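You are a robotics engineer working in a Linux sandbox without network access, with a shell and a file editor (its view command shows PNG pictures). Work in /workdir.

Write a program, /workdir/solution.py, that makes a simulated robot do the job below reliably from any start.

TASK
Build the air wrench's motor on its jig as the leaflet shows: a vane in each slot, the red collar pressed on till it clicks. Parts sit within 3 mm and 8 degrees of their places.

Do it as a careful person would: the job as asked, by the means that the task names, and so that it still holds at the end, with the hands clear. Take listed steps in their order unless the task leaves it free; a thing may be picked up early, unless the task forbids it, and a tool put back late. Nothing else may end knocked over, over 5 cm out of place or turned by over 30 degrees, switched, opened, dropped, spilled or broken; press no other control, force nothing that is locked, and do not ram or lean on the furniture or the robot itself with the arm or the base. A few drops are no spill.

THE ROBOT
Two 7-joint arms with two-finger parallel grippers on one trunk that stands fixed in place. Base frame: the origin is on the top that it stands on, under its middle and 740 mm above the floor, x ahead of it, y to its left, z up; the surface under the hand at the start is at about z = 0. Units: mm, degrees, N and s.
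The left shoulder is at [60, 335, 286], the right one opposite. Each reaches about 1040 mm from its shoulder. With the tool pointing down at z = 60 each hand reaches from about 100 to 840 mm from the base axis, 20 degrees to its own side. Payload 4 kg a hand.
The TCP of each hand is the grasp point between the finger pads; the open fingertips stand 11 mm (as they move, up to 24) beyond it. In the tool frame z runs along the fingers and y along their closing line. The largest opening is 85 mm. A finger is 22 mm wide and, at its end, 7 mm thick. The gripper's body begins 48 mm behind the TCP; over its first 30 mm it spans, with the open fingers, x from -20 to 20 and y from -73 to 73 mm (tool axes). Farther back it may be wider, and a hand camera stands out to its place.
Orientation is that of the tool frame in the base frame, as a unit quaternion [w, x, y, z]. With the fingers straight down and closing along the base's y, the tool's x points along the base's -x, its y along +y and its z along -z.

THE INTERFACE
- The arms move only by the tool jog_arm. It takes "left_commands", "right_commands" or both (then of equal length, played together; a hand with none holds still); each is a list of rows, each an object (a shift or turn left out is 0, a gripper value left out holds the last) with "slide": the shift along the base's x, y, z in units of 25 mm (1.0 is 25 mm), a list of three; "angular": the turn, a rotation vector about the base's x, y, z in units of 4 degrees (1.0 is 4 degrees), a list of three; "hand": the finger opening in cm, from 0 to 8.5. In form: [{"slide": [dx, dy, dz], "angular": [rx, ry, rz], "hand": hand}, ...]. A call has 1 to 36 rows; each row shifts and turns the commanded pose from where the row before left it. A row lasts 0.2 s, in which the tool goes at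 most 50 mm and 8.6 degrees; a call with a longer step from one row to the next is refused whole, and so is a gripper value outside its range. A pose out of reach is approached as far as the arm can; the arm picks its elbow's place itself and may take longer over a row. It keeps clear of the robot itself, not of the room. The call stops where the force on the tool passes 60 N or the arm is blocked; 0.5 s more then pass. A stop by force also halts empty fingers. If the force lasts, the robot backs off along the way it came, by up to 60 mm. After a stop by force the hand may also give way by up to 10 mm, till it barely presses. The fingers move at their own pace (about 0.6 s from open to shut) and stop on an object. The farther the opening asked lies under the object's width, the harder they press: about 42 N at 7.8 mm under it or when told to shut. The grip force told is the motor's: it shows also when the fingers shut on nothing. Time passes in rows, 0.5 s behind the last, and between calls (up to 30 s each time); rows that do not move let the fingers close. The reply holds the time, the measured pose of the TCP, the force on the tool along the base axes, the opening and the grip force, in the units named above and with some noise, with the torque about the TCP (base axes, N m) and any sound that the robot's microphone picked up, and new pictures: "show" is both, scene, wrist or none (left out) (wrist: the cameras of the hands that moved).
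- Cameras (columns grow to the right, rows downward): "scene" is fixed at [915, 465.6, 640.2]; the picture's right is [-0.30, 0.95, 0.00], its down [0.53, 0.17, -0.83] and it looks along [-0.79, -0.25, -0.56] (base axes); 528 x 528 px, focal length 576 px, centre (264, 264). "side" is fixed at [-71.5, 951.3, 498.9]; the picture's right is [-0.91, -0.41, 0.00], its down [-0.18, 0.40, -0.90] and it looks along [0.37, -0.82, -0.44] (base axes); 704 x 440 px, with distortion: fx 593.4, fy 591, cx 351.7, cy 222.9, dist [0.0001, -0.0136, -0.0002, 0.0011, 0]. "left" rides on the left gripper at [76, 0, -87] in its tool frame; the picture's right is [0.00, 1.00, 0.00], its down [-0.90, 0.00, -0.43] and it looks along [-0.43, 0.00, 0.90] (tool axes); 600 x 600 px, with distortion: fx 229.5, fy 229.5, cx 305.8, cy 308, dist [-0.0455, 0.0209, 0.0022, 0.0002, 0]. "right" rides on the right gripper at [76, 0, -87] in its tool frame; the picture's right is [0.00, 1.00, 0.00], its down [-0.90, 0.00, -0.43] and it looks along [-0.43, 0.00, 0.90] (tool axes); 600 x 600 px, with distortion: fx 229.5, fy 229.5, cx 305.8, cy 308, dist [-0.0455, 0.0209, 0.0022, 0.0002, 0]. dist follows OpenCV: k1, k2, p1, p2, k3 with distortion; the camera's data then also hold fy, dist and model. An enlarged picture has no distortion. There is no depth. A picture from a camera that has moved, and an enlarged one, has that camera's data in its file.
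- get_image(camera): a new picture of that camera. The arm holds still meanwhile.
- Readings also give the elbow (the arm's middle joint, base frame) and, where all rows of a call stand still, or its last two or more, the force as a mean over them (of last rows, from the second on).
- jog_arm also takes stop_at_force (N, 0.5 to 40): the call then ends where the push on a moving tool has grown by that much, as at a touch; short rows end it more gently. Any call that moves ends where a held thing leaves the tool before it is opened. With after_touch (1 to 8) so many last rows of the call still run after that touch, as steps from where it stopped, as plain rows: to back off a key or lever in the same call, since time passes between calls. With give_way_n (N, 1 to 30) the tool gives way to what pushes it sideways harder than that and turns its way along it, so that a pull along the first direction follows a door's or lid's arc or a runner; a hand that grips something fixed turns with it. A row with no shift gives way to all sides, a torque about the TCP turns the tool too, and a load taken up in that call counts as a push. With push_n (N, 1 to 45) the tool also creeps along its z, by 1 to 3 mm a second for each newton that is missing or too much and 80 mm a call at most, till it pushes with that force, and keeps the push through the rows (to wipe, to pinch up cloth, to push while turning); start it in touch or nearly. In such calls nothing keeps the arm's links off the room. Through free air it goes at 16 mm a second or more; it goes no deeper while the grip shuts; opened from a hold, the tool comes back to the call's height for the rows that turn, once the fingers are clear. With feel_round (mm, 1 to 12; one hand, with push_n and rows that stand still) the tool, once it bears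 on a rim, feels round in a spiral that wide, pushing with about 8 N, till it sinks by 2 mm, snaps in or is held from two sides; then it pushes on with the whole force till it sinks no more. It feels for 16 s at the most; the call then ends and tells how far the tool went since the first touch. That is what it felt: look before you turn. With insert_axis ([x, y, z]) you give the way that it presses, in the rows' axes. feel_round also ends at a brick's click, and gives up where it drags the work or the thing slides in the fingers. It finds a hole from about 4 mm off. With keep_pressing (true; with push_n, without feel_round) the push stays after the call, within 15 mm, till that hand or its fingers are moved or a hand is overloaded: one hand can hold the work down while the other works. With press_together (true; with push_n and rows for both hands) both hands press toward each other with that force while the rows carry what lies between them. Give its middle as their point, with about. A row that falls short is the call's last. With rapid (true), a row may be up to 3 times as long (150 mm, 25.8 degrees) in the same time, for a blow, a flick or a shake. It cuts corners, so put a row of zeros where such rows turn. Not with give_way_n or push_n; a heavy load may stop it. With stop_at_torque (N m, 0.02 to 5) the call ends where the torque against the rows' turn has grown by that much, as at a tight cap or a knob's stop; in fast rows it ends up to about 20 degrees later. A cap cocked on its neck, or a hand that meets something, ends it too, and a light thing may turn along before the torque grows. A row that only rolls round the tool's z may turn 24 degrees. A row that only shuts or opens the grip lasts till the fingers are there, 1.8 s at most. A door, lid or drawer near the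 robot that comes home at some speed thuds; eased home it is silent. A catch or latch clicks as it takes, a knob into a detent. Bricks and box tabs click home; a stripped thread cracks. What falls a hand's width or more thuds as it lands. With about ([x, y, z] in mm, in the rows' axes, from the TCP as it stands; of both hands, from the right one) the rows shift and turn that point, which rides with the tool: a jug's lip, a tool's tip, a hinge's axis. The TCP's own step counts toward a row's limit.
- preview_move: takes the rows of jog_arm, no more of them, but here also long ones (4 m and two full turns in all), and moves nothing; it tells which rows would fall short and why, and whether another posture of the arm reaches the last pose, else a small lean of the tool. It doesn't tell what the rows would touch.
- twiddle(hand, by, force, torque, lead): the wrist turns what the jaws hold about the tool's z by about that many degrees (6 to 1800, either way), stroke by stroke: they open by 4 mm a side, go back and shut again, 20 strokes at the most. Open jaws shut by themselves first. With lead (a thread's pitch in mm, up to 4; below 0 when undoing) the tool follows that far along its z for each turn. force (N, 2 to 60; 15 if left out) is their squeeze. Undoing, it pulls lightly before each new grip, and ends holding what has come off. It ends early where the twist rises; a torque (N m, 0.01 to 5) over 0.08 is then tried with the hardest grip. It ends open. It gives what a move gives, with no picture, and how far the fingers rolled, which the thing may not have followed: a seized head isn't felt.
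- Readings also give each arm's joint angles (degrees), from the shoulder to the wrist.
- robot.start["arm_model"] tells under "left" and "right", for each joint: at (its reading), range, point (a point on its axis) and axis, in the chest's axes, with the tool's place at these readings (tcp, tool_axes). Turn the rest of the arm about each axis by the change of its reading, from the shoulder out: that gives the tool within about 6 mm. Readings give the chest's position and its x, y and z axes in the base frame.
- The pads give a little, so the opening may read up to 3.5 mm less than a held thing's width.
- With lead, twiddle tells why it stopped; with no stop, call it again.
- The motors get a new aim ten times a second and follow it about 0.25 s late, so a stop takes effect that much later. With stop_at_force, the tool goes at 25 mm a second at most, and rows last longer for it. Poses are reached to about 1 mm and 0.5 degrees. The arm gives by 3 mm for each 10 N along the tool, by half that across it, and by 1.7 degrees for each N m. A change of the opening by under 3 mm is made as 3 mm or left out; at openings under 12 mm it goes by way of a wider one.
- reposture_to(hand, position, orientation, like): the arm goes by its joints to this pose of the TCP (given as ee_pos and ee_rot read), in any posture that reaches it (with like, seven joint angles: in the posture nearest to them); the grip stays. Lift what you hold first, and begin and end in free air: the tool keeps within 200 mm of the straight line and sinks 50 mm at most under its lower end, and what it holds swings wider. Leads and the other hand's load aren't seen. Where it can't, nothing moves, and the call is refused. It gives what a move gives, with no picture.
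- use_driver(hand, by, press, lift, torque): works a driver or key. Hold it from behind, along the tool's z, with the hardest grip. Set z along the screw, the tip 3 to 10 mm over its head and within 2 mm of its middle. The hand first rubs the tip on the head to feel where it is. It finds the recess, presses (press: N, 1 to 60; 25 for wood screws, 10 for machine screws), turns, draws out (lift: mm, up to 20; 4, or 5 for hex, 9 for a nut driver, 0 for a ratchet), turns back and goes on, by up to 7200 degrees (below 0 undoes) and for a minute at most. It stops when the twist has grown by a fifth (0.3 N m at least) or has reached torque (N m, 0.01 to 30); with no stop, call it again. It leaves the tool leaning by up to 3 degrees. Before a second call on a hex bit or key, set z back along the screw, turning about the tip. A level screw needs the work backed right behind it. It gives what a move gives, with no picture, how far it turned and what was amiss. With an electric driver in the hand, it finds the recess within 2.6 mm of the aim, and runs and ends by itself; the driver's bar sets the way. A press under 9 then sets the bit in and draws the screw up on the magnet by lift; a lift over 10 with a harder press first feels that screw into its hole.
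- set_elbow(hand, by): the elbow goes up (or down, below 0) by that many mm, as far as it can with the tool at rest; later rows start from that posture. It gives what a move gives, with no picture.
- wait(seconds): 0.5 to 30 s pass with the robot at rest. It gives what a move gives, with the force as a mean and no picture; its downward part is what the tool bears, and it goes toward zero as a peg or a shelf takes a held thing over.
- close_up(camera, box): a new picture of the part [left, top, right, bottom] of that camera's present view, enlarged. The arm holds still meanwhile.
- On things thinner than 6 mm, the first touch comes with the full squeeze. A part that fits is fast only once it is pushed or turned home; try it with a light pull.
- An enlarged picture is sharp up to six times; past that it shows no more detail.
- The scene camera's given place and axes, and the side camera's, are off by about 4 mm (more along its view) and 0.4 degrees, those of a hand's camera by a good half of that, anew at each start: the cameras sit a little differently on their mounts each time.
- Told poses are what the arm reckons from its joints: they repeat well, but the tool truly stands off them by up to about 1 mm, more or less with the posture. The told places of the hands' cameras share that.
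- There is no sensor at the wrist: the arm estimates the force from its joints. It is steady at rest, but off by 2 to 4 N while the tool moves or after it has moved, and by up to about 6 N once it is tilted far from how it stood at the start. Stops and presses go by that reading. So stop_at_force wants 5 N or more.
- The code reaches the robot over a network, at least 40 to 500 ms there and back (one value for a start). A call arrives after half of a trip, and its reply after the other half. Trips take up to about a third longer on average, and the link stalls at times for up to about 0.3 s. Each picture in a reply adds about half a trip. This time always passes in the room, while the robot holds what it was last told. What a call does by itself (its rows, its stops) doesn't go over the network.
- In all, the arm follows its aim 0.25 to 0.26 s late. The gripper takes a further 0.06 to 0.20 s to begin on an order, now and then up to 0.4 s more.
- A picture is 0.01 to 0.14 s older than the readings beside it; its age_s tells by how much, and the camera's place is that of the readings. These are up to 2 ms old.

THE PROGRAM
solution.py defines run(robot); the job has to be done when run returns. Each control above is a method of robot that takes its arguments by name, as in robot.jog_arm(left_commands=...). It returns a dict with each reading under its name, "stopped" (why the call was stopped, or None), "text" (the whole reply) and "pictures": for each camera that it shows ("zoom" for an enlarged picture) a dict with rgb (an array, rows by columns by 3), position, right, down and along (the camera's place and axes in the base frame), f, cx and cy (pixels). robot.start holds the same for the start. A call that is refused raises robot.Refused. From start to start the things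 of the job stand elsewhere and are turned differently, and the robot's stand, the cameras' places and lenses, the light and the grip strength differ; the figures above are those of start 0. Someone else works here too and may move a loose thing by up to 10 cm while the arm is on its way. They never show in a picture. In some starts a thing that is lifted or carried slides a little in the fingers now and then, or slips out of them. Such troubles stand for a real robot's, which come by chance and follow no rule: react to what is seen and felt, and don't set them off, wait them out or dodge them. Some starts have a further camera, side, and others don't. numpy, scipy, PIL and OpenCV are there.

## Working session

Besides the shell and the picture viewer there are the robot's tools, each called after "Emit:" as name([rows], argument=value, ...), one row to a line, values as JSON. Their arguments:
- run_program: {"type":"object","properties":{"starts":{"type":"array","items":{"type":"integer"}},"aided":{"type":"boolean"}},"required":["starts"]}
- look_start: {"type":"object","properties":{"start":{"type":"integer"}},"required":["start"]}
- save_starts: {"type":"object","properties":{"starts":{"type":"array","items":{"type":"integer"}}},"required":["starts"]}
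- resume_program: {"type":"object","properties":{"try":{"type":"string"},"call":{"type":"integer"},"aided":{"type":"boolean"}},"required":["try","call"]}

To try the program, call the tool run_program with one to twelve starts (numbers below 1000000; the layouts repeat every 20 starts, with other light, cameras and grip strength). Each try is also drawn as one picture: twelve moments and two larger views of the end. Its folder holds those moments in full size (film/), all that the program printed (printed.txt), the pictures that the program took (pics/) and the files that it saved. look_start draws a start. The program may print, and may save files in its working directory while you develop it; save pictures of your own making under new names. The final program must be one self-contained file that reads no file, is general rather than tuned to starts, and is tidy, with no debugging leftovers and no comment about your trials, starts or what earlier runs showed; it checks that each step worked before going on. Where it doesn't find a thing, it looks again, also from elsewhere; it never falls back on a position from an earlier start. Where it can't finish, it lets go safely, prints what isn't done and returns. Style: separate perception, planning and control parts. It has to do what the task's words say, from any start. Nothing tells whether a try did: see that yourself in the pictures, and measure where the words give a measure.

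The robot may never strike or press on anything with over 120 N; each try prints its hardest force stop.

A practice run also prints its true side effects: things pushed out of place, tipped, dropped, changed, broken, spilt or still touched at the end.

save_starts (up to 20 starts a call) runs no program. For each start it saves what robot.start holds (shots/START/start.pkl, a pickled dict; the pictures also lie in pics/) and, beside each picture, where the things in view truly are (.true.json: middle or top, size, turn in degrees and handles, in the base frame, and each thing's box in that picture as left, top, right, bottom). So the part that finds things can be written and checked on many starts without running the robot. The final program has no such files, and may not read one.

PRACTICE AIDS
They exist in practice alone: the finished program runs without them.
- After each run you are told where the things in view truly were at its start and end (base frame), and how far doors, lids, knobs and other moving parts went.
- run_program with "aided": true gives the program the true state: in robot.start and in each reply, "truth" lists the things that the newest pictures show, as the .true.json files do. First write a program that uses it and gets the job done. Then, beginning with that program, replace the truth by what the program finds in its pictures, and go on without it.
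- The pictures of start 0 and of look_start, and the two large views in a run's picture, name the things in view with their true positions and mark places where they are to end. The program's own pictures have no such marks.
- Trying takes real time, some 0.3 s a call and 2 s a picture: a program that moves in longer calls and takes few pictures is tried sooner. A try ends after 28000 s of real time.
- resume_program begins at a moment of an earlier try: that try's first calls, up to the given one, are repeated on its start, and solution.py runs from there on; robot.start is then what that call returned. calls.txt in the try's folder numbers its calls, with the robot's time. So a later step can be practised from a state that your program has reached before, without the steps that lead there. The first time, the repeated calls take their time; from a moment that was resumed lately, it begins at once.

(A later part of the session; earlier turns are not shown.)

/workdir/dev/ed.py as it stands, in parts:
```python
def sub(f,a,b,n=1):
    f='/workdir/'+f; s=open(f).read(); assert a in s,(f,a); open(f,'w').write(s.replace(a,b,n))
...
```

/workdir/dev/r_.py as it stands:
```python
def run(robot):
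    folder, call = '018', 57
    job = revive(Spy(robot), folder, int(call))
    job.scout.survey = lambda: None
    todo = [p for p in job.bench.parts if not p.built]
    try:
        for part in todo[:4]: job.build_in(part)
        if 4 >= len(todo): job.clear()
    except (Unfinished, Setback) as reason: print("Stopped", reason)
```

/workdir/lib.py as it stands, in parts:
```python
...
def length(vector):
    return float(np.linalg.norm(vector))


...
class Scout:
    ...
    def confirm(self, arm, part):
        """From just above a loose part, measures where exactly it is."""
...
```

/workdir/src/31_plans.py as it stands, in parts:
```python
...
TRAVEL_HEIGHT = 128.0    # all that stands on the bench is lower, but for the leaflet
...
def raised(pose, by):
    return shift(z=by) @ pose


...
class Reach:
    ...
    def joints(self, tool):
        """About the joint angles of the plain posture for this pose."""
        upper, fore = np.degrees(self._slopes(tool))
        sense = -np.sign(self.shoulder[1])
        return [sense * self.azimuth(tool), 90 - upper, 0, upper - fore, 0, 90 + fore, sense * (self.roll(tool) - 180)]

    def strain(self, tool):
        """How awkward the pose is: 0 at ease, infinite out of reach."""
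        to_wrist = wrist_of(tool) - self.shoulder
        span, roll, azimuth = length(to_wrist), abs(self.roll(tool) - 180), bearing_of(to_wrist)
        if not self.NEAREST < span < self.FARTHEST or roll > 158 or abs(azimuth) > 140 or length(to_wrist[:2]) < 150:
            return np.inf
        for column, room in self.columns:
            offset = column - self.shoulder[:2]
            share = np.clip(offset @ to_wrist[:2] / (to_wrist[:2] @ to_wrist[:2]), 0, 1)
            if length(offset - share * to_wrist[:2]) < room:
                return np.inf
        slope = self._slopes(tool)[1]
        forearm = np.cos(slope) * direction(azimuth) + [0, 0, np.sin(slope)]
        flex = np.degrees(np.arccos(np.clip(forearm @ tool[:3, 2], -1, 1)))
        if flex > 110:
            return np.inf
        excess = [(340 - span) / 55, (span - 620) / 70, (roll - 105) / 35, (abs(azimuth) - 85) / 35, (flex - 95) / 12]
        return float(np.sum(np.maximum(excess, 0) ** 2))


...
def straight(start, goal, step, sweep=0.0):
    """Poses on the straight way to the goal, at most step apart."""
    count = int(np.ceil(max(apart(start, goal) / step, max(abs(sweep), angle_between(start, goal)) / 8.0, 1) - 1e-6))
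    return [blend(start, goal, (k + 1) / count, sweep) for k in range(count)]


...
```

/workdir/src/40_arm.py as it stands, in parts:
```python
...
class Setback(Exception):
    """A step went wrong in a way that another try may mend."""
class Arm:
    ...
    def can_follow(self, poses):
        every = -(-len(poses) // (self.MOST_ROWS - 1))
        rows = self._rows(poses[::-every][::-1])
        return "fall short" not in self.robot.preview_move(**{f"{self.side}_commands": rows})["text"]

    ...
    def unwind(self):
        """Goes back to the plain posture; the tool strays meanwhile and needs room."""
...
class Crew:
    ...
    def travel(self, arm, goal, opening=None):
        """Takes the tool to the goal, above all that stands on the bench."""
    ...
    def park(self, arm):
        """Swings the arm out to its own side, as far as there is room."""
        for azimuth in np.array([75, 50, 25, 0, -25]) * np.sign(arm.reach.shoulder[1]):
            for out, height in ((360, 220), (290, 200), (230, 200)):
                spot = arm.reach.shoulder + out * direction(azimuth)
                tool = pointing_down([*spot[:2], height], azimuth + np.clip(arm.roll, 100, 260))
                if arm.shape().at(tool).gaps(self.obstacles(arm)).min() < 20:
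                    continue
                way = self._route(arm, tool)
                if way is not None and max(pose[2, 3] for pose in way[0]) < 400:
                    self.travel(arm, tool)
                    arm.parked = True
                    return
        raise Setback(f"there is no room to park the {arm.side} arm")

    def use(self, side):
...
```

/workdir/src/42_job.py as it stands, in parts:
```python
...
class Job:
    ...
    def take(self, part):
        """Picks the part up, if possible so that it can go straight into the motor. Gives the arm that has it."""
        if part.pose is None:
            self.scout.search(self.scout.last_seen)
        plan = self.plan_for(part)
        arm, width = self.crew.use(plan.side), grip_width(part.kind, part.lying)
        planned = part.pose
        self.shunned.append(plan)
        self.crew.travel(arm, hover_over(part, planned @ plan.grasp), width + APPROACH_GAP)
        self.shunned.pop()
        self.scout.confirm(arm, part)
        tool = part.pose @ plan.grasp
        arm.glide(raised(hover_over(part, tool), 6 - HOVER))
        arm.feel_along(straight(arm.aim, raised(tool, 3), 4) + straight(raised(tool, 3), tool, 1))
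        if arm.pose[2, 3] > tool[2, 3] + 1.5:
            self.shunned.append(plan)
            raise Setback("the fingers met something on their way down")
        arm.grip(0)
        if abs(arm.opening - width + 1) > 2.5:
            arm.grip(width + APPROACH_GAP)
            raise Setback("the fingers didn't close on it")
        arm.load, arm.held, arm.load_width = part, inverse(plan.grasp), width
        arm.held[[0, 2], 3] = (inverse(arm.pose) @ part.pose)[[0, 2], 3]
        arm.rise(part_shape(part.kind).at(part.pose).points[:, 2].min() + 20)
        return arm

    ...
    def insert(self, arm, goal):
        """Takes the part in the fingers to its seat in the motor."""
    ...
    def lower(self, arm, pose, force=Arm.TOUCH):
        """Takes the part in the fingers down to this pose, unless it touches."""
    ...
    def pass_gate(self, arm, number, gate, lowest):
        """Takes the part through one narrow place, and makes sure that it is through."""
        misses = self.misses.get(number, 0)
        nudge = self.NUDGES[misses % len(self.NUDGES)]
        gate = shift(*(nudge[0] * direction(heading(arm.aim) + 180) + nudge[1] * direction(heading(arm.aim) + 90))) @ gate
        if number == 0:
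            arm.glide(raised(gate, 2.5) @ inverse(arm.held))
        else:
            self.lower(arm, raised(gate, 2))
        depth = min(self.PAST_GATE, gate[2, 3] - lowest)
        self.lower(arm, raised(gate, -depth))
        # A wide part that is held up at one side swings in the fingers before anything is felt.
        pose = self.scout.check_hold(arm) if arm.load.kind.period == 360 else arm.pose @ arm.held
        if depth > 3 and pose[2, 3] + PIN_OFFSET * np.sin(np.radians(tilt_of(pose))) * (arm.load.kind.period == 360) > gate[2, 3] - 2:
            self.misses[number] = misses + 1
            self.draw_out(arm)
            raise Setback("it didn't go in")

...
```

```bash
cd /workdir && cat src/21_patterns.py src/23_finding.py; cat build.py res.sh dev/spy.py dev/show.sh dev/ed.py dev/tools.py
```

```text
# ======================================================================================
# Perception: rough places, from colours
# ======================================================================================

@dataclass
class Patch:
    """Level spots of a thing that show one colour ("-name": any other), and how much that counts."""
    colour: str
    z: float
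    spots: np.ndarray
    weight: float = 1.0


def band(inner, outer, x=0.0, y=0.0):
    angles = np.radians(np.arange(0, 360, 5))
    rings = [np.stack([x + r * np.cos(angles), y + r * np.sin(angles)], axis=1) for r in np.linspace(inner, outer, 4)]
    return np.vstack(rings)


def block(half_x, half_y, x=0.0, y=0.0):
    xs, ys = (np.linspace(-half, half, int(np.clip(half, 3, 40))) for half in (half_x, half_y))
    return np.array([(x + i, y + j) for i in xs for j in ys])


def border(half_x, half_y, half_width=2.0):
    sides = np.vstack([block(half_width, half_y, x=half_x), block(half_x, half_width, y=half_y)])
    return np.vstack([sides, -sides])


@lru_cache(maxsize=None)
def lying_pattern(kind):
    spots = np.stack(np.meshgrid(np.arange(-60, 61.0), np.arange(-40, 41.0)), axis=-1).reshape(-1, 2)
    z = kind.lying[2, 3]
    away = part_shape(kind).at(kind.lying).distances(np.column_stack([spots, np.full(len(spots), z)]))
    return [Patch(kind.colour, z, spots[away < -0.4], 2), Patch("mat", z, spots[(away > 4) & (away < 9)], 2)]


LEAFLET_WIDTH, LEAFLET_HEIGHT, LEAFLET_DEPTH = 420.0, 265.0, 193.0

# The leaflet's origin is the middle of its foot, and it leans back along its x.
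PATTERNS = {
    "jig": [Patch("slate", JIG_FLOOR, band(3, 33)), Patch("grey", 10, block(36, 46)),
            Patch("mat", 0, border(48, 58), 0.7)],
    "rack": [Patch("-mat", 8, block(19, 97), 2), Patch("dark", 8, border(17, 95)), Patch("mat", 0, border(29, 107)),
             Patch("orange", 45, np.vstack([block(1, 3, y=y) for y in RACK_POCKETS]), 0.4)],
    "stand": [Patch("dark", 8, block(25, 58), 2), Patch("mat", 0, block(2, 55, x=35)), Patch("mat", 0, block(2, 55, x=-35)),
              Patch("mat", 0, block(22, 2, y=68), 0.5), Patch("mat", 0, block(22, 2, y=-68), 0.5),
              Patch("-orange", 40, block(15, 60), 4)],
    "leaflet": [Patch("paper", 8, block(3, 205, x=6)), Patch("mat", 0, block(3, 205, x=-7)),
                Patch("mat", 0, np.vstack([block(6, 12, x=4, y=y) for y in (-228, 228)]), 0.5)],
    DOWEL: [Patch("grey", 92, band(0, 1.2)), Patch("-bright", 92, band(1.9, 2.4), 0.5), Patch("-bright", 92, band(3, 5))],
    BRONZE: [Patch("orange", 13, band(10, 26)), Patch("-orange", 13, band(35, 40), 0.5), Patch("mat", 0, band(33, 38), 0.3)],
    ROTOR: [Patch("grey", ROTOR_SHOULDER, band(8, 15)), Patch("bright", ROTOR_SHOULDER, band(8, 15), 0.3),
            Patch("grey", 80, band(0, 3.5), 0.5), Patch("-grey", ROTOR_SHOULDER, band(20, 26), 1.5),
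            Patch("mat", 0, band(22, 28), 0.3)],
    CYLINDER: [Patch("dark", 47, band(24, 27), 2), Patch("-dark", 47, band(32, 37)), Patch("-grey", 0, band(0, 14), 0.5),
               Patch("mat", 0, band(33, 38), 0.5)],
    VANE: [Patch("orange", 43, block(4.2, 0.9)), Patch("-orange", 43, border(6.2, 2.7, 0.4), 0.7)],
    ALLOY: [Patch("bright", 12, band(18, 26)), Patch("grey", 12, band(18, 26)), Patch("-bright", 12, band(33, 38), 2),
            Patch("mat", 0, band(33, 38), 0.5)],
    BEARING: [Patch("blue", 8, band(8.7, 10.7), 0.5), Patch("-blue", 8, band(0, 4), 0.5), Patch("mat", 0, band(18, 23), 0.7)],
    COLLAR: [Patch("red", 9, band(7.5, 10)), Patch("-red", 9, band(17, 22)), Patch("mat", 0, band(16, 21), 0.7)],
}


def likeness(view, pattern, pose):
    """How well the colours around the pose agree with the pattern (0 to 1)."""
    score = 1.0
    for patch in pattern:
        pixels = view.project(moved(pose, np.column_stack([patch.spots, np.full(len(patch.spots), patch.z)])))
        share = View.sample(view.colours[patch.colour.lstrip("-")], pixels).mean()
        score *= float(np.clip(1 - share if patch.colour[0] == "-" else share, 0, 1)) ** patch.weight
    return score


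class Map:
    """Pictures redrawn as a plan of part of the bench, in which patterns are looked for."""

    def __init__(self, views, middle, half, cell=2.0, unseen=0.0):
        self.views, self.cell, self.unseen = views, cell, unseen
        ticks = [middle[k] + np.arange(-half[k], half[k] + cell / 2, cell) for k in (0, 1)]
        self.grid = np.stack(np.meshgrid(*ticks), axis=-1)
        self._levels, self._layers = {}, {}

    def _level(self, z):
        """For each view: where it shows the cells at this height, and how well."""
        if z not in self._levels:
            points = np.dstack([self.grid, np.full(self.grid.shape[:2], z)])
            self._levels[z] = []
            for view in self.views:
                pixels = view.project(points)
                rays = points - origin(view.pose)
                steepness = -rays[..., 2] / np.linalg.norm(rays, axis=-1)
                visible = view.shows(pixels) & (rays @ view.pose[:3, 2] > 0) & (steepness > 0.45)
                self._levels[z].append((pixels, visible * View.sample(view.open, pixels) * steepness ** 4))
        return self._levels[z]

    def layer(self, colour, z):
        if (colour, z) not in self._layers:
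            total, weight = 1e-3 * self.unseen, 1e-3
            for view, (pixels, quality) in zip(self.views, self._level(z)):
                value = View.sample(view.colours[colour.lstrip("-")], pixels)
                total = total + quality * (1 - value if colour[0] == "-" else value)
                weight = weight + quality
            self._layers[colour, z] = (total / weight).astype(np.float32)
        return self._layers[colour, z]

    def _mean(self, patch, yaw, base):
        cos, sin, _ = direction(yaw)
        cells = np.round(patch.spots @ [[cos, sin], [-sin, cos]] / self.cell).astype(int)
        reach = abs(cells).max()
        kernel = np.zeros((2 * reach + 1, 2 * reach + 1), np.float32)
        np.add.at(kernel, (cells[:, 1] + reach, cells[:, 0] + reach), 1.0 / len(cells))
        return cv2.filter2D(self.layer(patch.colour, base + patch.z), -1, kernel, borderType=cv2.BORDER_CONSTANT)

    def find(self, pattern, yaws=(0,), base=0.0, allowed=None, count=1, spacing=25.0):
        """The best places for a pattern that stands at height base, as (score, pose), best first."""
        best, best_yaw = np.zeros(self.grid.shape[:2]), np.zeros(self.grid.shape[:2])
        for yaw in yaws:
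            score = np.prod([np.clip(self._mean(patch, yaw, base), 0, 1) ** patch.weight for patch in pattern], axis=0)
            best_yaw[score > best] = yaw
            best = np.maximum(best, score)
        if allowed is not None:
            best = best * allowed(self.grid)
        best = cv2.GaussianBlur(best, (0, 0), 0.8)
        places = []
        for _ in range(count):
            at = np.unravel_index(best.argmax(), best.shape)
            places.append((float(best[at]), upright([*self.grid[at], base], best_yaw[at])))
            best = best * (np.linalg.norm(self.grid - self.grid[at], axis=-1) > spacing)
        return places


# ======================================================================================
# Perception: from hunches in a wide picture to things recognised in an enlarged one
# ======================================================================================

GOOD_FIT = 0.5
TOPPLING = (DOWEL, ROTOR, CYLINDER, VANE)
EITHER_WAY = np.r_[-9:10:1.5, 171:190:1.5]


@dataclass
class Hunch:
    """A place where the colours suggest a thing: a fixture's name or a kind of part."""
    thing: object
    pose: np.ndarray
    lying: bool = False
    score: float = 0.0

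    @property
    def pattern(self):
        return lying_pattern(self.thing) if self.lying else PATTERNS[self.thing]

    @property
    def shape(self):
        if self.thing in FIXTURE_SHAPES:
            return FIXTURE_SHAPES[self.thing].at(self.pose)
        return part_shape(self.thing).at(self.pose @ self.thing.lying if self.lying else self.pose)


def hunches(plan, thing, known, square_to=None):
    """The likeliest places for the thing on a map, clear of the known shapes, best first.

    A fixture stands square to the heading square_to, if that is given.
    """
    def allowed(grid):
        coarse = grid[::4, ::4]
        points = np.column_stack([coarse.reshape(-1, 2), np.full(coarse[..., 0].size, 9.0)])
        free = np.min([shape.distances(points) for shape in known], axis=0).reshape(coarse.shape[:2]) > 3
        return np.repeat(np.repeat(free, 4, axis=0), 4, axis=1)[:grid.shape[0], :grid.shape[1]]

    postures = []
    if thing in FIXTURE_SHAPES:
        postures.append((False, range(0, 180, 5) if square_to is None else (square_to, square_to + 90)))
    elif thing not in (DOWEL, VANE):
        postures.append((False, (0,)))
    if thing in TOPPLING:
        postures.append((True, range(0, 360 if thing is ROTOR else 180, 15 if thing in (ROTOR, CYLINDER) else 6)))
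    found = [Hunch(thing, pose, lying, score) for lying, yaws in postures
             for score, pose in plan.find(Hunch(thing, None, lying).pattern, yaws, allowed=allowed, count=2, spacing=40)]
    return sorted(found, key=lambda hunch: -hunch.score)


def recognise(view, hunch, screens=()):
    """The thing's exact pose if the enlarged picture bears the hunch out, else None."""
    thing = hunch.thing
    if hunch.lying:
        pose, fit = measure_lying(view, thing, hunch.pose, 10)
        level = pose @ inverse(thing.lying)
    else:
        turns = EITHER_WAY if thing in FIXTURE_SHAPES else any_turns(thing)
        pose, fit = measure(view, thing, hunch.pose, 10, turns, screens, LOOSE if thing == "jig" else FLAT)
        level = pose = upright([*origin(pose)[:2], 0], heading(pose))
    colours = likeness(view, hunch.pattern, level)
    note("recognise", getattr(thing, "name", thing), hunch.lying, round(hunch.score, 3), origin(hunch.pose), origin(pose), round(heading(level)), "fit", round(fit, 2), "colours", round(colours, 3))
    return pose if fit > GOOD_FIT and colours > 0.05 else None
"""build.py            -> clean solution.py ; build.py spy [x] -> with logging and dev hooks"""
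import glob,sys,re
text=''.join(open(f).read() for f in sorted(glob.glob('/workdir/src/*.py')))
open('/workdir/lib.py','w').write(text+'\n\ndef note(*a): print(*a) if VERBOSE[0] else 0\nVERBOSE=[0]\ndef checkpoint(j): return 0\n')
if len(sys.argv)==1: text=re.sub(r'(?m)^ +note\(.*\n','',text)
for extra in sys.argv[1:]: text+='\n\n'+open(f'/workdir/dev/{extra}.py').read()
compile(text,'solution.py','exec'); open('/workdir/solution.py','w').write(text)
#!/bin/bash
# res.sh RUN CALL [parts]
cd /workdir; sed -e "s/folder, call = .*/folder, call = '$1', $2/" -e "s/STOP_AFTER/${3:-99}/g" dev/resume.py > dev/r_.py; python3 build.py spy r_
import json as _json, pickle as _pickle, glob as _glob, time as _time
np.set_printoptions(precision=2, suppress=True, linewidth=200)
_LOG = open("log.txt", "a")
def say(*a):
    print(*[round(float(x), 2) if isinstance(x, (float, np.floating)) else x for x in a], file=_LOG, flush=True)
note = say
_SPY = [None]
def checkpoint(job):
    spy = _SPY[0]
    state = dict(fixtures=job.bench.fixtures, parts=[(p.pose, p.pocket, p.built) for p in job.bench.parts], busy=job.crew.busy, last_seen=job.scout.last_seen,
                 start={k: v for k, v in spy.start.items() if k != "truth"}, arms={})
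    for side, arm in job.crew.arms.items():
        d = {k: v for k, v in arm.__dict__.items() if k not in ("robot", "camera", "reach", "load")}
        state["arms"][side] = (d, None if arm.load is None else job.bench.parts.index(arm.load), arm.camera.correction, arm.camera.latest.mat)
    if spy.saved_start: state["start"] = spy.saved_start
    else:
        import os; _pickle.dump(state["start"], open("start.pkl", "wb")); state["start"] = spy.saved_start = os.path.abspath("start.pkl")
    _pickle.dump(state, open(f"state_{spy.n:04d}.pkl", "wb"))
    near = [(t['name'][:8], *t['centre'], t['yaw'], t['tilt']) for t in getattr(spy, "last_truth", []) if np.hypot(*(np.array(t['centre']) - origin(job.bench.jig))[:2]) < 40]
    return f"@{spy.n} cpu {_time.process_time():.0f} {near}"
def revive(robot, folder, call):
    state = _pickle.load(open(_glob.glob(f"/workdir/runs/{folder}*")[0] + f"/state_{call:04d}.pkl", "rb"))
    robot.start = _pickle.load(open(state["start"], "rb")); robot.n = call; robot.saved_start = state["start"]
    job = Job(robot); job.bench.fixtures = state["fixtures"]; job.crew.busy = state["busy"]; job.scout.last_seen = state["last_seen"]
    for p, s in zip(job.bench.parts, state["parts"]): p.pose, p.pocket, p.built = s
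    for side, (d, load, correction, mat) in state["arms"].items():
        arm = job.crew.arms[side]; arm.__dict__.update(d); arm.load = None if load is None else job.bench.parts[load]
        arm.camera.correction = correction; arm.camera.latest.mat = mat
    return job
class Spy:
    def __init__(self, robot):
        self._r, self.start, self.n, self.saved_start = robot, robot.start, 0, None
        self.Refused = robot.Refused
        self.note(robot.start); _SPY[0] = self
    def note(self, reply):
        if reply.get("truth"):
            self.last_truth = reply["truth"]["things"] if isinstance(reply["truth"], dict) else reply["truth"]
    def __getattr__(self, name):
        def call(**kw):
            try: reply = getattr(self._r, name)(**kw)
            except self.Refused as e: say("  REFUSED", name, e); raise
            self.n += 1
            self.note(reply)
            side = "left" if "left_commands" in kw else "right"
            if name == "jog_arm":
                rows = kw[f"{side}_commands"]
                extra = [l for l in reply["text"].split("\n") if not l.startswith(("stopped", "left_", "right_", "t:", "chest", "left joints", "right joints"))]
                say(f"  #{self.n} t{reply['t']} {side[0]} n{len(rows)}", {k: v for k, v in kw.items() if "commands" not in k} or "", rows[0].get("hand", ""),
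                    reply[f"{side}_ee_pos"], "F", reply[f"{side}_wrist_force"], "w", reply[f"{side}_gripper_width"],
                    "q", np.round(reply[f"{side}_joint angles"]).astype(int).tolist(), (reply["stopped"] or "").replace("the force on the tool changed by as much as was asked; the commanded pose now lies on the row's line, as far along as the tool got","TOUCH"), extra or "")
            elif name == "preview_move":
                say(f"  #{self.n} preview", reply["text"][:300]) if "fall short" in reply["text"] else 0
            elif "hand" in kw:
                h=kw["hand"]; say(f"  #{self.n} t{reply['t']} {name}", kw.get("by",""), reply[f"{h}_ee_pos"], "q", np.round(reply[f"{h}_joint angles"]).astype(int).tolist(), reply["stopped"] or "")
            else:
                say(f"  #{self.n} {name}", sorted(_glob.glob("pics/*.png"))[-1:])
            return reply
        return call
_plain_run = run
def run(robot):
    _plain_run(Spy(robot))
#!/bin/bash
# show.sh run [from-pattern]  compact log
f=$(ls -d /workdir/runs/$1* | head -1)/log.txt
sed -n "/${2:-.}/,\$p" $f | grep -v 'close_up\|get_image' | sed 's/, /,/g' | cut -c1-${W:-220}
def sub(f,a,b,n=1):
    f='/workdir/'+f; s=open(f).read(); assert a in s,(f,a); open(f,'w').write(s.replace(a,b,n))
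def between(f,start,end,new):
    f='/workdir/'+f; s=open(f).read(); a=s.index(start); b=s.index(end,a) if end else len(s); open(f,'w').write(s[:a]+new+s[b:])
import sys,json,glob,time; sys.path.insert(0,'/workdir')
from lib import *
np.set_printoptions(precision=2,suppress=True,linewidth=170)
def pic(f):
    d=json.load(open(f.replace('.png','.json'))); d['rgb']=cv2.imread(f)[:,:,::-1].copy(); return d
def draw(view,outline,pose,im=None,col=(0,255,0)):
    im=view.rgb[:,:,::-1].copy() if im is None else im
    for p in outline.in_picture(view,pose)[0]: cv2.circle(im,tuple(np.round((p-.5)*8).astype(int)),8,col,-1,cv2.LINE_AA,3)
    return im
def sheet(ims,cols,size=400,out='/workdir/v/a.png'):
    ims=[cv2.resize(i,(size,size),interpolation=cv2.INTER_AREA) for i in ims]; ims+=[ims[0]*0]*(-len(ims)%cols)
    cv2.imwrite(out,np.vstack([np.hstack(ims[i:i+cols]) for i in range(0,len(ims),cols)]))
def truth(s):
    T={}
    for f in glob.glob(f'/workdir/shots/{s%20}/pics/*.true.json'):
        for t in json.load(open(f))['things']: T[t['name']]=t
    d=T['long dowel']; jig=upright([*d['centre'][:2],0],d['yaw']+90)@shift(-70,-150)
    return T,jig
def ortho(v,P,z,half,res=.2):
    gx=np.arange(-half[0],half[0],res)+res/2; gy=np.arange(-half[1],half[1],res)+res/2
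    X,Y=np.meshgrid(gx,gy); pts=moved(P,np.dstack([X,Y,X*0+z]))
    return View.sample(v.rgb,v.project(pts))[:,:,::-1].copy()
def shapefit(views,poses,build,p0,names,free=(0,1,5),win=(.9,.5,.35),show=None):
    """joint fit of shape parameters and per-view pose"""
    n=len(p0); k=len(free); x=np.r_[p0,np.zeros(k*len(views))]
    def P(x,i):
        m=np.zeros(6); m[list(free)]=x[n+k*i:n+k*i+k]; return poses[i]@screw(m)
    for w in win:
        E=[]
        for i,v in enumerate(views):
            o=build(*x[:n]); px,nm=o.in_picture(v,P(x,i)); sc=v.pixels_per_mm(moved(P(x,i),o.points[0])); off,wt=edge_offsets(v,px,nm,max(2,w*sc)); E.append((px+off[:,None]*nm,nm,wt,sc))
        def err(x):
            o=build(*x[:n]); return np.concatenate([((v.project(moved(P(x,i),o.points))-e[0])*e[1]).sum(1)*e[2]/e[3]/.08 for i,(v,e) in enumerate(zip(views,E))]+[(x-np.r_[p0,np.zeros(k*len(views))])/2])
        x=least_squares(err,x,loss='cauchy').x
    print(dict(zip(names.split(),np.round(x[:n],2).tolist()))); o=build(*x[:n])
    for i,v in enumerate(views): print('  ',origin(P(x,i)),round(heading(P(x,i)),1),round(support(v,o,P(x,i),.25),2))
    return [draw(v,o,P(x,i)) for i,v in enumerate(views)]
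```

```bash
cd /workdir && cat dev/resume.py; ls runs; W=200 dev/show.sh 019 | tail -120
```

```text
def run(robot):
    folder, call = open("/workdir/dev/at.txt").read().split()
    job = revive(Spy(robot), folder, int(call))
    job.scout.survey = lambda: None
    todo = [p for p in job.bench.parts if not p.built]
    try:
        for part in todo[:STOP_AFTER]: job.build_in(part)
        if STOP_AFTER >= len(todo): job.clear()
    except (Unfinished, Setback) as reason: print("Stopped", reason)
002_start16
003_start0
004_start0
005_start13
006_start13
007_start3
008_start3
009_start3
010_start3
011_start3
012_start3
013_start3
014_start3
015_start3
016_start3
017_start3
018_start3
019_start3
  #139 t202.6 l n5 {'stop_at_force': 7.0}  [241.6,9.0,58.1] F [-4.2,3.0,0.7] w 58.0 q [39,36,-30,120,34,33,86] stopped in row 5 (left hand): TOUCH 
hold [-3.71  0.45 25.97] moved [-0.07  0.36 -0.23] [ 0.04 -0.07  0.16] fit 0.98 at [245.62   9.56  32.17] 0.44
  #141 t204.2 l n4   [241.7,9.3,59.8] F [-1.8,1.6,-2.7] w 58.0 q [38,35,-31,120,34,33,87]  
  #142 t206.9 l n10   [242.9,7.3,149.4] F [-0.5,-0.4,-1.9] w 58.0 q [30,26,-41,114,23,48,96]  
  #143 t207.7 l n1   [241.1,9.6,148.1] F [0.7,-1.3,-2.4] w 58.0 q [30,26,-41,114,23,47,96]  
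SETBACK it didn't go in
  #144 t208.9 l n3   [241.1,9.5,148.1] F [0.7,-1.2,-2.6] w 58.0 q [30,26,-41,114,23,47,96]  
== bronze end plate 0.0 @144 cpu 4 [('long dow',268.0,9.0,60.0,-89.0,2),('bronze e',245.0,9.0,130.0,-90.0,0)]
  #146 t210.5 l n4   [302.6,10.2,153.5] F [-0.5,-0.5,-2.1] w 58.0 q [24,29,-40,108,24,51,104]  
  #147 t211.3 l n1   [301.3,9.7,140.3] F [-1.6,-2.4,-3.4] w 58.0 q [26,30,-39,109,26,49,102]  
hold [-3.85  0.45 26.35] moved [-0.14 -0.    0.37] [-0.08 -0.06 -0.3 ] fit 0.98 at [305.52  10.02 114.01] 0.22
mark jig [ 0.7  -0.31  0.  ] 0.12 fit 0.92
mark dowel [ 1.34 -3.22  0.  ] 0.0 fit 1.0
  #151 t213.9 l n6   [241.7,7.1,140.7] F [-2.1,-1.3,-1.6] w 58.0 q [31,27,-40,114,25,47,95]  
  #152 t215.4 l n4   [241.1,7.7,134.3] F [0.0,-0.5,-4.0] w 58.0 q [32,28,-40,115,25,46,94]  
  #153 t217.2 l n6 {'stop_at_force': 7.0}  [241.6,7.6,127.9] F [-1.3,-1.3,-3.8] w 58.0 q [32,28,-39,116,26,44,93]  
hold [-3.59  0.18 25.91] moved [ 0.26 -0.27 -0.43] [0.06 0.09 0.2 ] fit 0.98 at [245.55   7.66 102.04] 0.13
  #155 t225.3 l n36 {'stop_at_force': 7.0}  [241.0,10.7,73.8] F [-1.3,-0.8,-2.8] w 58.0 q [37,34,-33,120,33,35,87]  
  #156 t228.1 l n11 {'stop_at_force': 7.0}  [241.3,11.1,60.1] F [-0.7,-0.4,-3.2] w 58.0 q [38,35,-32,120,35,33,85]  
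  #157 t229.7 l n5 {'stop_at_force': 7.0}  [241.3,10.5,55.8] F [-2.9,-1.0,0.7] w 58.0 q [38,36,-31,120,36,32,85]  
hold [-3.58  0.31 26.21] moved [0.   0.13 0.29] [ 0.16 -1.68  0.29] fit 0.88 at [245.2   10.63  29.64] 1.71
lowered [245.2   10.63  29.64] [245.14  10.27  30.  ]
  #159 t231.4 l n1  6.7 [241.6,11.5,54.6] F [-1.7,1.4,0.7] w 67.6 q [38,36,-31,120,36,32,85]  
  #160 t234.1 l n10   [241.5,11.5,143.4] F [-1.0,1.6,0.0] w 67.6 q [30,26,-41,115,24,46,96]  
seat [-0.37  0.46  0.  ] [ 0.04  0.4  -0.2 ] fit 0.97
== rotor 30 @161 cpu 5 [('long dow',268.0,11.0,60.0,-89.0,1),('bronze e',245.0,10.0,38.0,-90.0,0)]
plan left 0.3 lean 0 goal [244.44  10.58  33.  ]
  #163 t240.8 l n23  2.6 [324.2,-35.9,143.5] F [-1.3,0.5,1.0] w 25.6 q [60,30,9,100,-6,51,-51]  
  #164 t241.6 l n1   [324.4,-36.1,117.8] F [-3.1,-0.7,0.0] w 25.6 q [60,32,9,102,-6,47,-51]  
confirm [323.02 -37.79   0.  ] 32.83 was [323.33 -36.75   0.  ] 32.87 fit 1.0 colours 0.76
  #166 t243.4 l n4   [323.5,-36.7,109.2] F [-1.0,1.3,-1.1] w 25.6 q [60,33,9,102,-7,46,-51]  
  #167 t245.8 l n9 {'stop_at_force': 7.0}  [322.8,-36.9,85.6] F [0.1,-0.2,-0.5] w 25.6 q [60,35,9,103,-7,42,-51]  
  #168 t247.0 l n1  0.0 [322.8,-37.0,85.5] F [0.6,-2.0,0.1] w 12.0 q [60,35,8,104,-7,42,-50]  
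  #169 t248.4 l n4   [323.2,-36.9,105.1] F [-0.6,0.1,-3.8] w 12.0 q [60,33,9,102,-6,45,-51]  
  #171 t251.2 l n9   [204.6,11.4,212.9] F [0.6,-1.1,-1.4] w 12.0 q [70,12,6,112,-2,56,-63]  
  #172 t252.0 l n1   [205.1,11.1,200.4] F [0.2,-1.1,-3.0] w 12.0 q [70,13,6,113,-2,54,-63]  
hold [-0.74  0.59 87.59] moved [-0.58  0.59  2.09] [-0.48  0.05  0.51] fit 0.9 at [204.01  10.68 112.81] 0.41
mark bronze end plate [0.76 0.12 0.  ] -0.1 fit 1.0
  #175 t254.2 l n5   [246.6,11.6,199.9] F [-1.5,-0.7,-3.5] w 12.0 q [66,16,7,110,-2,55,-58]  
  #176 t256.6 l n9   [246.0,11.3,135.1] F [-0.4,0.0,-3.1] w 12.0 q [65,22,6,116,-3,43,-57]  
  #177 t258.5 l n6 {'stop_at_force': 7.0}  [245.8,11.0,128.7] F [-3.0,-2.2,0.5] w 12.0 q [64,23,6,116,-4,42,-56]  
  #178 t260.3 l n6 {'stop_at_force': 7.0}  [246.1,11.2,120.5] F [-2.7,-2.0,-2.2] w 12.0 q [64,24,6,117,-4,40,-56]  
lowered [245.37  10.95  32.91] [245.2  10.7  33. ]
  #179 t261.3 l n1  2.1 [246.2,11.2,120.7] F [-0.6,0.2,-0.3] w 21.2 q [64,24,6,117,-4,40,-56]  
  #180 t262.9 l n5   [246.7,10.8,152.9] F [-1.3,0.2,-0.6] w 21.2 q [64,20,6,114,-3,46,-57]  
seat [ 0.2   0.33 -0.17] [ 0.05 -0.11  0.88] fit 1.0
== cylinder 0.0 @181 cpu 7 [('long dow',268.0,11.0,60.0,-89.0,1),('bronze e',245.0,10.0,38.0,-90.0,0),('slotted ',245.0,11.0,73.0,91.0,0)]
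plan right 5.0 lean 0 goal [244.44  10.58  42.  ]
  #183 t269.9 l n26   [153.9,683.4,219.8] F [-1.2,-0.2,0.7] w 21.2 q [-30,19,60,110,-19,62,-38]  
  #185 t278.7 r n36  7.2 [386.9,-171.8,176.8] F [1.7,-0.5,-0.2] w 72.4 q [26,17,1,113,-1,50,-59]  
  #186 t283.0 r n18  7.2 [217.6,350.4,154.5] F [0.3,-1.9,-1.5] w 72.4 q [75,67,-10,22,10,92,-53]  ['right hand out of reach,approached as far as the arm can: row 18 (row 18: the arm would meet the oth
  #187 t284.0 r n2   [217.8,350.3,154.7] F [1.2,-1.7,-1.6] w 72.4 q [75,66,-10,22,10,91,-53]  
SETBACK the right arm didn't get through: out of reach
== cylinder 0.0 @187 cpu 7 [('long dow',268.0,11.0,60.0,-89.0,1),('bronze e',245.0,10.0,38.0,-90.0,0),('slotted ',245.0,11.0,73.0,91.0,0)]
plan right 3.3 lean 0 goal [244.44  10.58  42.  ]
  #188 preview right hand would fall short: row 3,4 (row 3: the arm would meet the other arm; short by 3.0 mm and 7.0 degrees; another posture of the arm reaches the last pose)
  #190 t288.0 r n13   [266.2,-68.4,290.1] F [1.2,-1.4,-1.8] w 72.4 q [45,5,-7,104,1,70,-52]  
  #191 t289.2 reposture_to  [266.1,-68.5,290.1] q [52,5,1,105,0,70,-50] 
  #193 t294.8 r n13  7.2 [216.3,353.0,142.5] F [0.1,-1.2,-0.3] w 72.4 q [85,69,45,24,-41,94,-72]  
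  #194 t295.8 r n2   [214.8,354.6,77.8] F [1.6,-0.4,0.7] w 72.4 q [87,71,43,32,-41,85,-69]  
confirm [216.09 353.99   0.  ] -139.52 was [215.1  353.85   0.  ] -139.05 fit 0.94 colours 1.0
  #196 t298.3 r n4   [216.6,354.3,68.1] F [1.1,-2.3,-0.1] w 72.4 q [87,71,43,33,-41,84,-69]  
  #197 t300.9 r n9 {'stop_at_force': 7.0}  [216.3,354.5,44.3] F [0.3,-1.8,0.9] w 72.4 q [88,73,45,34,-43,82,-69]  
  #198 t302.6 r n1  0.0 [216.4,354.3,44.1] F [0.5,-1.6,1.1] w 57.2 q [88,73,45,34,-43,82,-69]  
  #199 t304.1 r n4   [216.3,354.9,63.4] F [0.2,-2.2,-5.7] w 57.2 q [87,72,45,33,-42,84,-69]  
  #200 preview right hand would fall short: row 4 (row 4: the arm would meet the other arm; short by 26.0 mm and 0.0 degrees; another posture of the arm reaches the last pose)
  #201 preview right hand would fall short: row 4 (row 4: the arm would meet the other arm; short by 26.0 mm and 0.0 degrees; another posture of the arm reaches the last pose)
  #202 preview right hand would fall short: row 4 (row 4: the arm would meet the other arm; short by 26.0 mm and 0.0 degrees; another posture of the arm reaches the last pose)
  #203 preview right hand would fall short: row 4 (row 4: the arm would meet the other arm; short by 26.0 mm and 0.0 degrees; another posture of the arm reaches the last pose)
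SETBACK the right arm has no way there
  #204 t305.9 r n3   [216.2,355.0,64.0] F [0.6,-2.0,-4.6] w 57.2 q [87,72,45,33,-42,84,-69]  
== cylinder 0.0 @204 cpu 8 [('long dow',268.0,11.0,60.0,-89.0,1),('bronze e',245.0,10.0,38.0,-90.0,0),('slotted ',245.0,11.0,73.0,91.0,0)]
  #205 preview right hand would fall short: row 4 (row 4: the arm would meet the other arm; short by 26.0 mm and 0.0 degrees; another posture of the arm reaches the last pose)
  #206 preview right hand would fall short: row 4 (row 4: the arm would meet the other arm; short by 26.0 mm and 0.0 degrees; another posture of the arm reaches the last pose)
  #207 preview right hand would fall short: row 4 (row 4: the arm would meet the other arm; short by 26.0 mm and 0.0 degrees; another posture of the arm reaches the last pose)
  #208 preview right hand would fall short: row 4 (row 4: the arm would meet the other arm; short by 26.0 mm and 0.0 degrees; another posture of the arm reaches the last pose)
SETBACK the right arm has no way there
  #209 t307.7 r n3   [216.2,355.0,63.9] F [0.7,-1.9,-4.7] w 57.2 q [87,72,45,33,-42,84,-69]  
== cylinder 0.0 @209 cpu 8 [('long dow',268.0,11.0,60.0,-89.0,1),('bronze e',245.0,10.0,38.0,-90.0,0),('slotted ',245.0,11.0,73.0,91.0,0)]
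  #210 preview right hand would fall short: row 4 (row 4: the arm would meet the other arm; short by 26.0 mm and 0.0 degrees; another posture of the arm reaches the last pose)
  #211 preview right hand would fall short: row 4 (row 4: the arm would meet the other arm; short by 26.0 mm and 0.0 degrees; another posture of the arm reaches the last pose)
  #212 preview right hand would fall short: row 4 (row 4: the arm would meet the other arm; short by 26.0 mm and 0.0 degrees; another posture of the arm reaches the last pose)
  #213 preview right hand would fall short: row 4 (row 4: the arm would meet the other arm; short by 26.0 mm and 0.0 degrees; another posture of the arm reaches the last pose)
SETBACK the right arm has no way there
  #214 t309.4 r n3   [216.2,355.0,63.9] F [0.7,-2.0,-4.8] w 57.2 q [87,72,45,33,-42,84,-69]  
== cylinder 0.0 @214 cpu 8 [('long dow',268.0,11.0,60.0,-89.0,1),('bronze e',245.0,10.0,38.0,-90.0,0),('slotted ',245.0,11.0,73.0,91.0,0)]
  #215 preview right hand would fall short: row 4 (row 4: the arm would meet the other arm; short by 26.0 mm and 0.0 degrees; another posture of the arm reaches the last pose)
  #216 preview right hand would fall short: row 4 (row 4: the arm would meet the other arm; short by 26.0 mm and 0.0 degrees; another posture of the arm reaches the last pose)
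  #217 preview right hand would fall short: row 4 (row 4: the arm would meet the other arm; short by 26.0 mm and 0.0 degrees; another posture of the arm reaches the last pose)
  #218 preview right hand would fall short: row 4 (row 4: the arm would meet the other arm; short by 26.0 mm and 0.0 degrees; another posture of the arm reaches the last pose)
SETBACK the right arm has no way there
  #219 t311.2 r n3   [216.2,355.0,63.9] F [0.6,-1.9,-4.7] w 57.2 q [87,72,45,33,-42,84,-69]  
== cylinder 0.0 @219 cpu 8 [('long dow',268.0,11.0,60.0,-89.0,1),('bronze e',245.0,10.0,38.0,-90.0,0),('slotted ',245.0,11.0,73.0,91.0,0)]
  #220 preview right hand would fall short: row 4 (row 4: the arm would meet the other arm; short by 26.0 mm and 0.0 degrees; another posture of the arm reaches the last pose)
  #221 preview right hand would fall short: row 4 (row 4: the arm would meet the other arm; short by 26.0 mm and 0.0 degrees; another posture of the arm reaches the last pose)
  #222 preview right hand would fall short: row 4 (row 4: the arm would meet the other arm; short by 26.0 mm and 0.0 degrees; another posture of the arm reaches the last pose)
  #223 preview right hand would fall short: row 4 (row 4: the arm would meet the other arm; short by 26.0 mm and 0.0 degrees; another posture of the arm reaches the last pose)
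SETBACK the right arm has no way there
  #224 t313.0 r n3   [216.2,355.0,63.9] F [0.6,-1.8,-4.7] w 57.2 q [87,72,45,33,-42,84,-69]  
== cylinder 0.0 @224 cpu 8 [('long dow',268.0,11.0,60.0,-89.0,1),('bronze e',245.0,10.0,38.0,-90.0,0),('slotted ',245.0,11.0,73.0,91.0,0)]
  #225 preview right hand would fall short: row 4 (row 4: the arm would meet the other arm; short by 26.0 mm and 0.0 degrees; another posture of the arm reaches the last pose)
  #226 preview right hand would fall short: row 4 (row 4: the arm would meet the other arm; short by 26.0 mm and 0.0 degrees; another posture of the arm reaches the last pose)
  #227 preview right hand would fall short: row 4 (row 4: the arm would meet the other arm; short by 26.0 mm and 0.0 degrees; another posture of the arm reaches the last pose)
  #228 preview right hand would fall short: row 4 (row 4: the arm would meet the other arm; short by 26.0 mm and 0.0 degrees; another posture of the arm reaches the last pose)
SETBACK the right arm has no way there
  #229 t314.9 r n3   [216.2,355.0,63.9] F [0.6,-1.9,-4.7] w 57.2 q [87,72,45,33,-42,84,-69]  
== cylinder 0.0 @229 cpu 9 [('long dow',268.0,11.0,60.0,-89.0,1),('bronze e',245.0,10.0,38.0,-90.0,0),('slotted ',245.0,11.0,73.0,91.0,0)]
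  #230 preview right hand would fall short: row 4 (row 4: the arm would meet the other arm; short by 26.0 mm and 0.0 degrees; another posture of the arm reaches the last pose)
  #231 preview right hand would fall short: row 4 (row 4: the arm would meet the other arm; short by 26.0 mm and 0.0 degrees; another posture of the arm reaches the last pose)
  #232 preview right hand would fall short: row 4 (row 4: the arm would meet the other arm; short by 26.0 mm and 0.0 degrees; another posture of the arm reaches the last pose)
  #233 preview right hand would fall short: row 4 (row 4: the arm would meet the other arm; short by 26.0 mm and 0.0 degrees; another posture of the arm reaches the last pose)
SETBACK the right arm has no way there
  #234 t316.6 r n3   [216.2,355.0,63.9] F [0.7,-1.9,-4.7] w 57.2 q [87,72,45,33,-42,84,-69]  
== cylinder 0.0 @234 cpu 9 [('long dow',268.0,11.0,60.0,-89.0,1),('bronze e',245.0,10.0,38.0,-90.0,0),('slotted ',245.0,11.0,73.0,91.0,0)]
  #235 preview right hand would fall short: row 4 (row 4: the arm would meet the other arm; short by 26.0 mm and 0.0 degrees; another posture of the arm reaches the last pose)
  #236 preview right hand would fall short: row 4 (row 4: the arm would meet the other arm; short by 26.0 mm and 0.0 degrees; another posture of the arm reaches the last pose)
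  #237 preview right hand would fall short: row 4 (row 4: the arm would meet the other arm; short by 26.0 mm and 0.0 degrees; another posture of the arm reaches the last pose)
  #238 preview right hand would fall short: row 4 (row 4: the arm would meet the other arm; short by 26.0 mm and 0.0 degrees; another posture of the arm reaches the last pose)
SETBACK the right arm has no way there
  #239 t318.5 r n3   [216.2,355.0,63.9] F [0.6,-1.8,-4.8] w 57.2 q [87,72,45,33,-42,84,-69]  
```

View /workdir/start0/pics/000_scene.png

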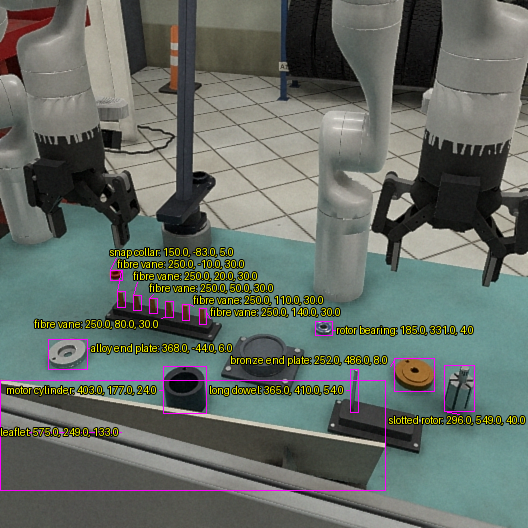

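```bash
cd /workdir && cat > /tmp/e.py <<'EOF'
import sys; sys.path.insert(0,'/workdir/dev')
from ed import *
sub('src/31_plans.py','''        for column, room in self.columns:
            offset = column - self.shoulder[:2]
            share = np.clip(offset @ to_wrist[:2] / (to_wrist[:2] @ to_wrist[:2]), 0, 1)
            if length(offset - share * to_wrist[:2]) < room:
                return np.inf
''','''        spare = np.inf
        for column, room in self.columns:
            offset = column - self.shoulder[:2]
            share = np.clip(offset @ to_wrist[:2] / (to_wrist[:2] @ to_wrist[:2]), 0, 1)
            spare = min(spare, length(offset - share * to_wrist[:2]) - room)
''')
sub('src/31_plans.py','''        if flex > 110:
            return np.inf
        excess = [(340 - span) / 55, (span - 620) / 70, (roll - 105) / 35, (abs(azimuth) - 85) / 35, (flex - 95) / 12]
''','''        if flex > 110 or spare < 0:
            return np.inf
        excess = [(340 - span) / 55, (span - 620) / 70, (roll - 105) / 35, (abs(azimuth) - 85) / 35, (flex - 95) / 12,
                  (25 - spare) / 12]
''')
sub('src/40_arm.py','''                    self.travel(arm, tool)
                    arm.parked = True
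''','''                    self.travel(arm, tool)
                    if abs(arm.joints[2]) > 12:
                        arm.unwind()
                    arm.parked = True
''')
sub('src/40_arm.py','np.array([75, 50, 25, 0, -25])','np.array([85, 60, 35, 10, -15])')
sub('src/42_job.py','''        self.shunned.pop()
        self.scout.confirm(arm, part)
''','''        if not arm.can_follow(straight(arm.aim, raised(planned @ plan.grasp, TRAVEL_HEIGHT + 5), 35)):
            raise Setback("the arm couldn't lift it from there")
        self.shunned.pop()
        self.scout.confirm(arm, part)
''')
sub('src/42_job.py','''        else:
            self.lower(arm, raised(gate, 2))
''','''        else:
            # The dowel is loose in its hole, and easiest to set upright from high up.
            above = (arm.aim @ arm.held)[2, 3] - gate[2, 3]
            self.lower(arm, raised(gate, max(2, above - 8)))
            self.lower(arm, raised(gate, 2))
''')
EOF
python3 /tmp/e.py && ./res.sh 019 181 && cat dev/r_.py
```

```text
def run(robot):
    folder, call = '019', 181
    job = revive(Spy(robot), folder, int(call))
    job.scout.survey = lambda: None
    todo = [p for p in job.bench.parts if not p.built]
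    try:
        for part in todo[:99]: job.build_in(part)
        if 99 >= len(todo): job.clear()
    except (Unfinished, Setback) as reason: print("Stopped", reason)
```

Emit:
resume_program(try="019_start3", call=181, aided=true)

```text
start 3: the program ran to its end; ended at 521 s after 181 calls; force stops 0; side effects: vm vane5 is still touched; picture: runs/020_start3/film.png
truly, at the start (base frame, mm): long dowel middle [315.0, 160.0, 54.0], turned -90.0 degrees; bronze end plate middle [369.0, 336.0, 8.0], turned 65.0 degrees; slotted rotor middle [323.0, -38.0, 40.0], turned 93.0 degrees; motor cylinder middle [216.0, 354.0, 24.0], turned 130.0 degrees; fibre vane middle [200.0, -110.0, 30.0], turned -90.0 degrees; fibre vane middle [200.0, -140.0, 30.0], turned -90.0 degrees; fibre vane middle [200.0, -170.0, 30.0], turned -90.0 degrees; fibre vane middle [200.0, -200.0, 30.0], turned -90.0 degrees; fibre vane middle [200.0, -230.0, 30.0], turned -90.0 degrees; alloy end plate middle [325.0, -339.0, 6.0], turned -102.0 degrees; rotor bearing middle [379.0, 89.0, 4.0], turned -138.0 degrees; snap collar middle [34.0, -212.0, 5.0], turned -56.0 degrees; leaflet middle [533.0, -1.0, 133.0], turned -92.0 degrees; tool oil tin middle [607.0, -550.0, 55.0], turned -76.0 degrees
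truly, at the end (base frame, mm): long dowel middle [268.0, 9.0, 60.0], turned -89.0 degrees; bronze end plate middle [245.0, 10.0, 38.0], turned -90.0 degrees; slotted rotor middle [245.0, 10.0, 73.0], turned 91.0 degrees; motor cylinder middle [245.0, 10.0, 66.0], turned -92.0 degrees; fibre vane middle [259.0, 19.0, 151.0], turned 30.0 degrees; alloy end plate middle [325.0, -339.0, 6.0], turned -102.0 degrees; rotor bearing middle [379.0, 89.0, 4.0], turned -138.0 degrees; snap collar middle [34.0, -212.0, 5.0], turned -56.0 degrees; leaflet middle [533.0, -1.0, 133.0], turned -92.0 degrees
vane: it sticks on its way down
vane: it sticks on its way down
vane: it sticks on its way down
vane: it didn't go in
vane: it didn't go in
vane: it didn't go in
vane: it didn't go in
vane: the left arm didn't get through: out of reach
vane: it sticks on its way down
Stopped the vane won't go in
```

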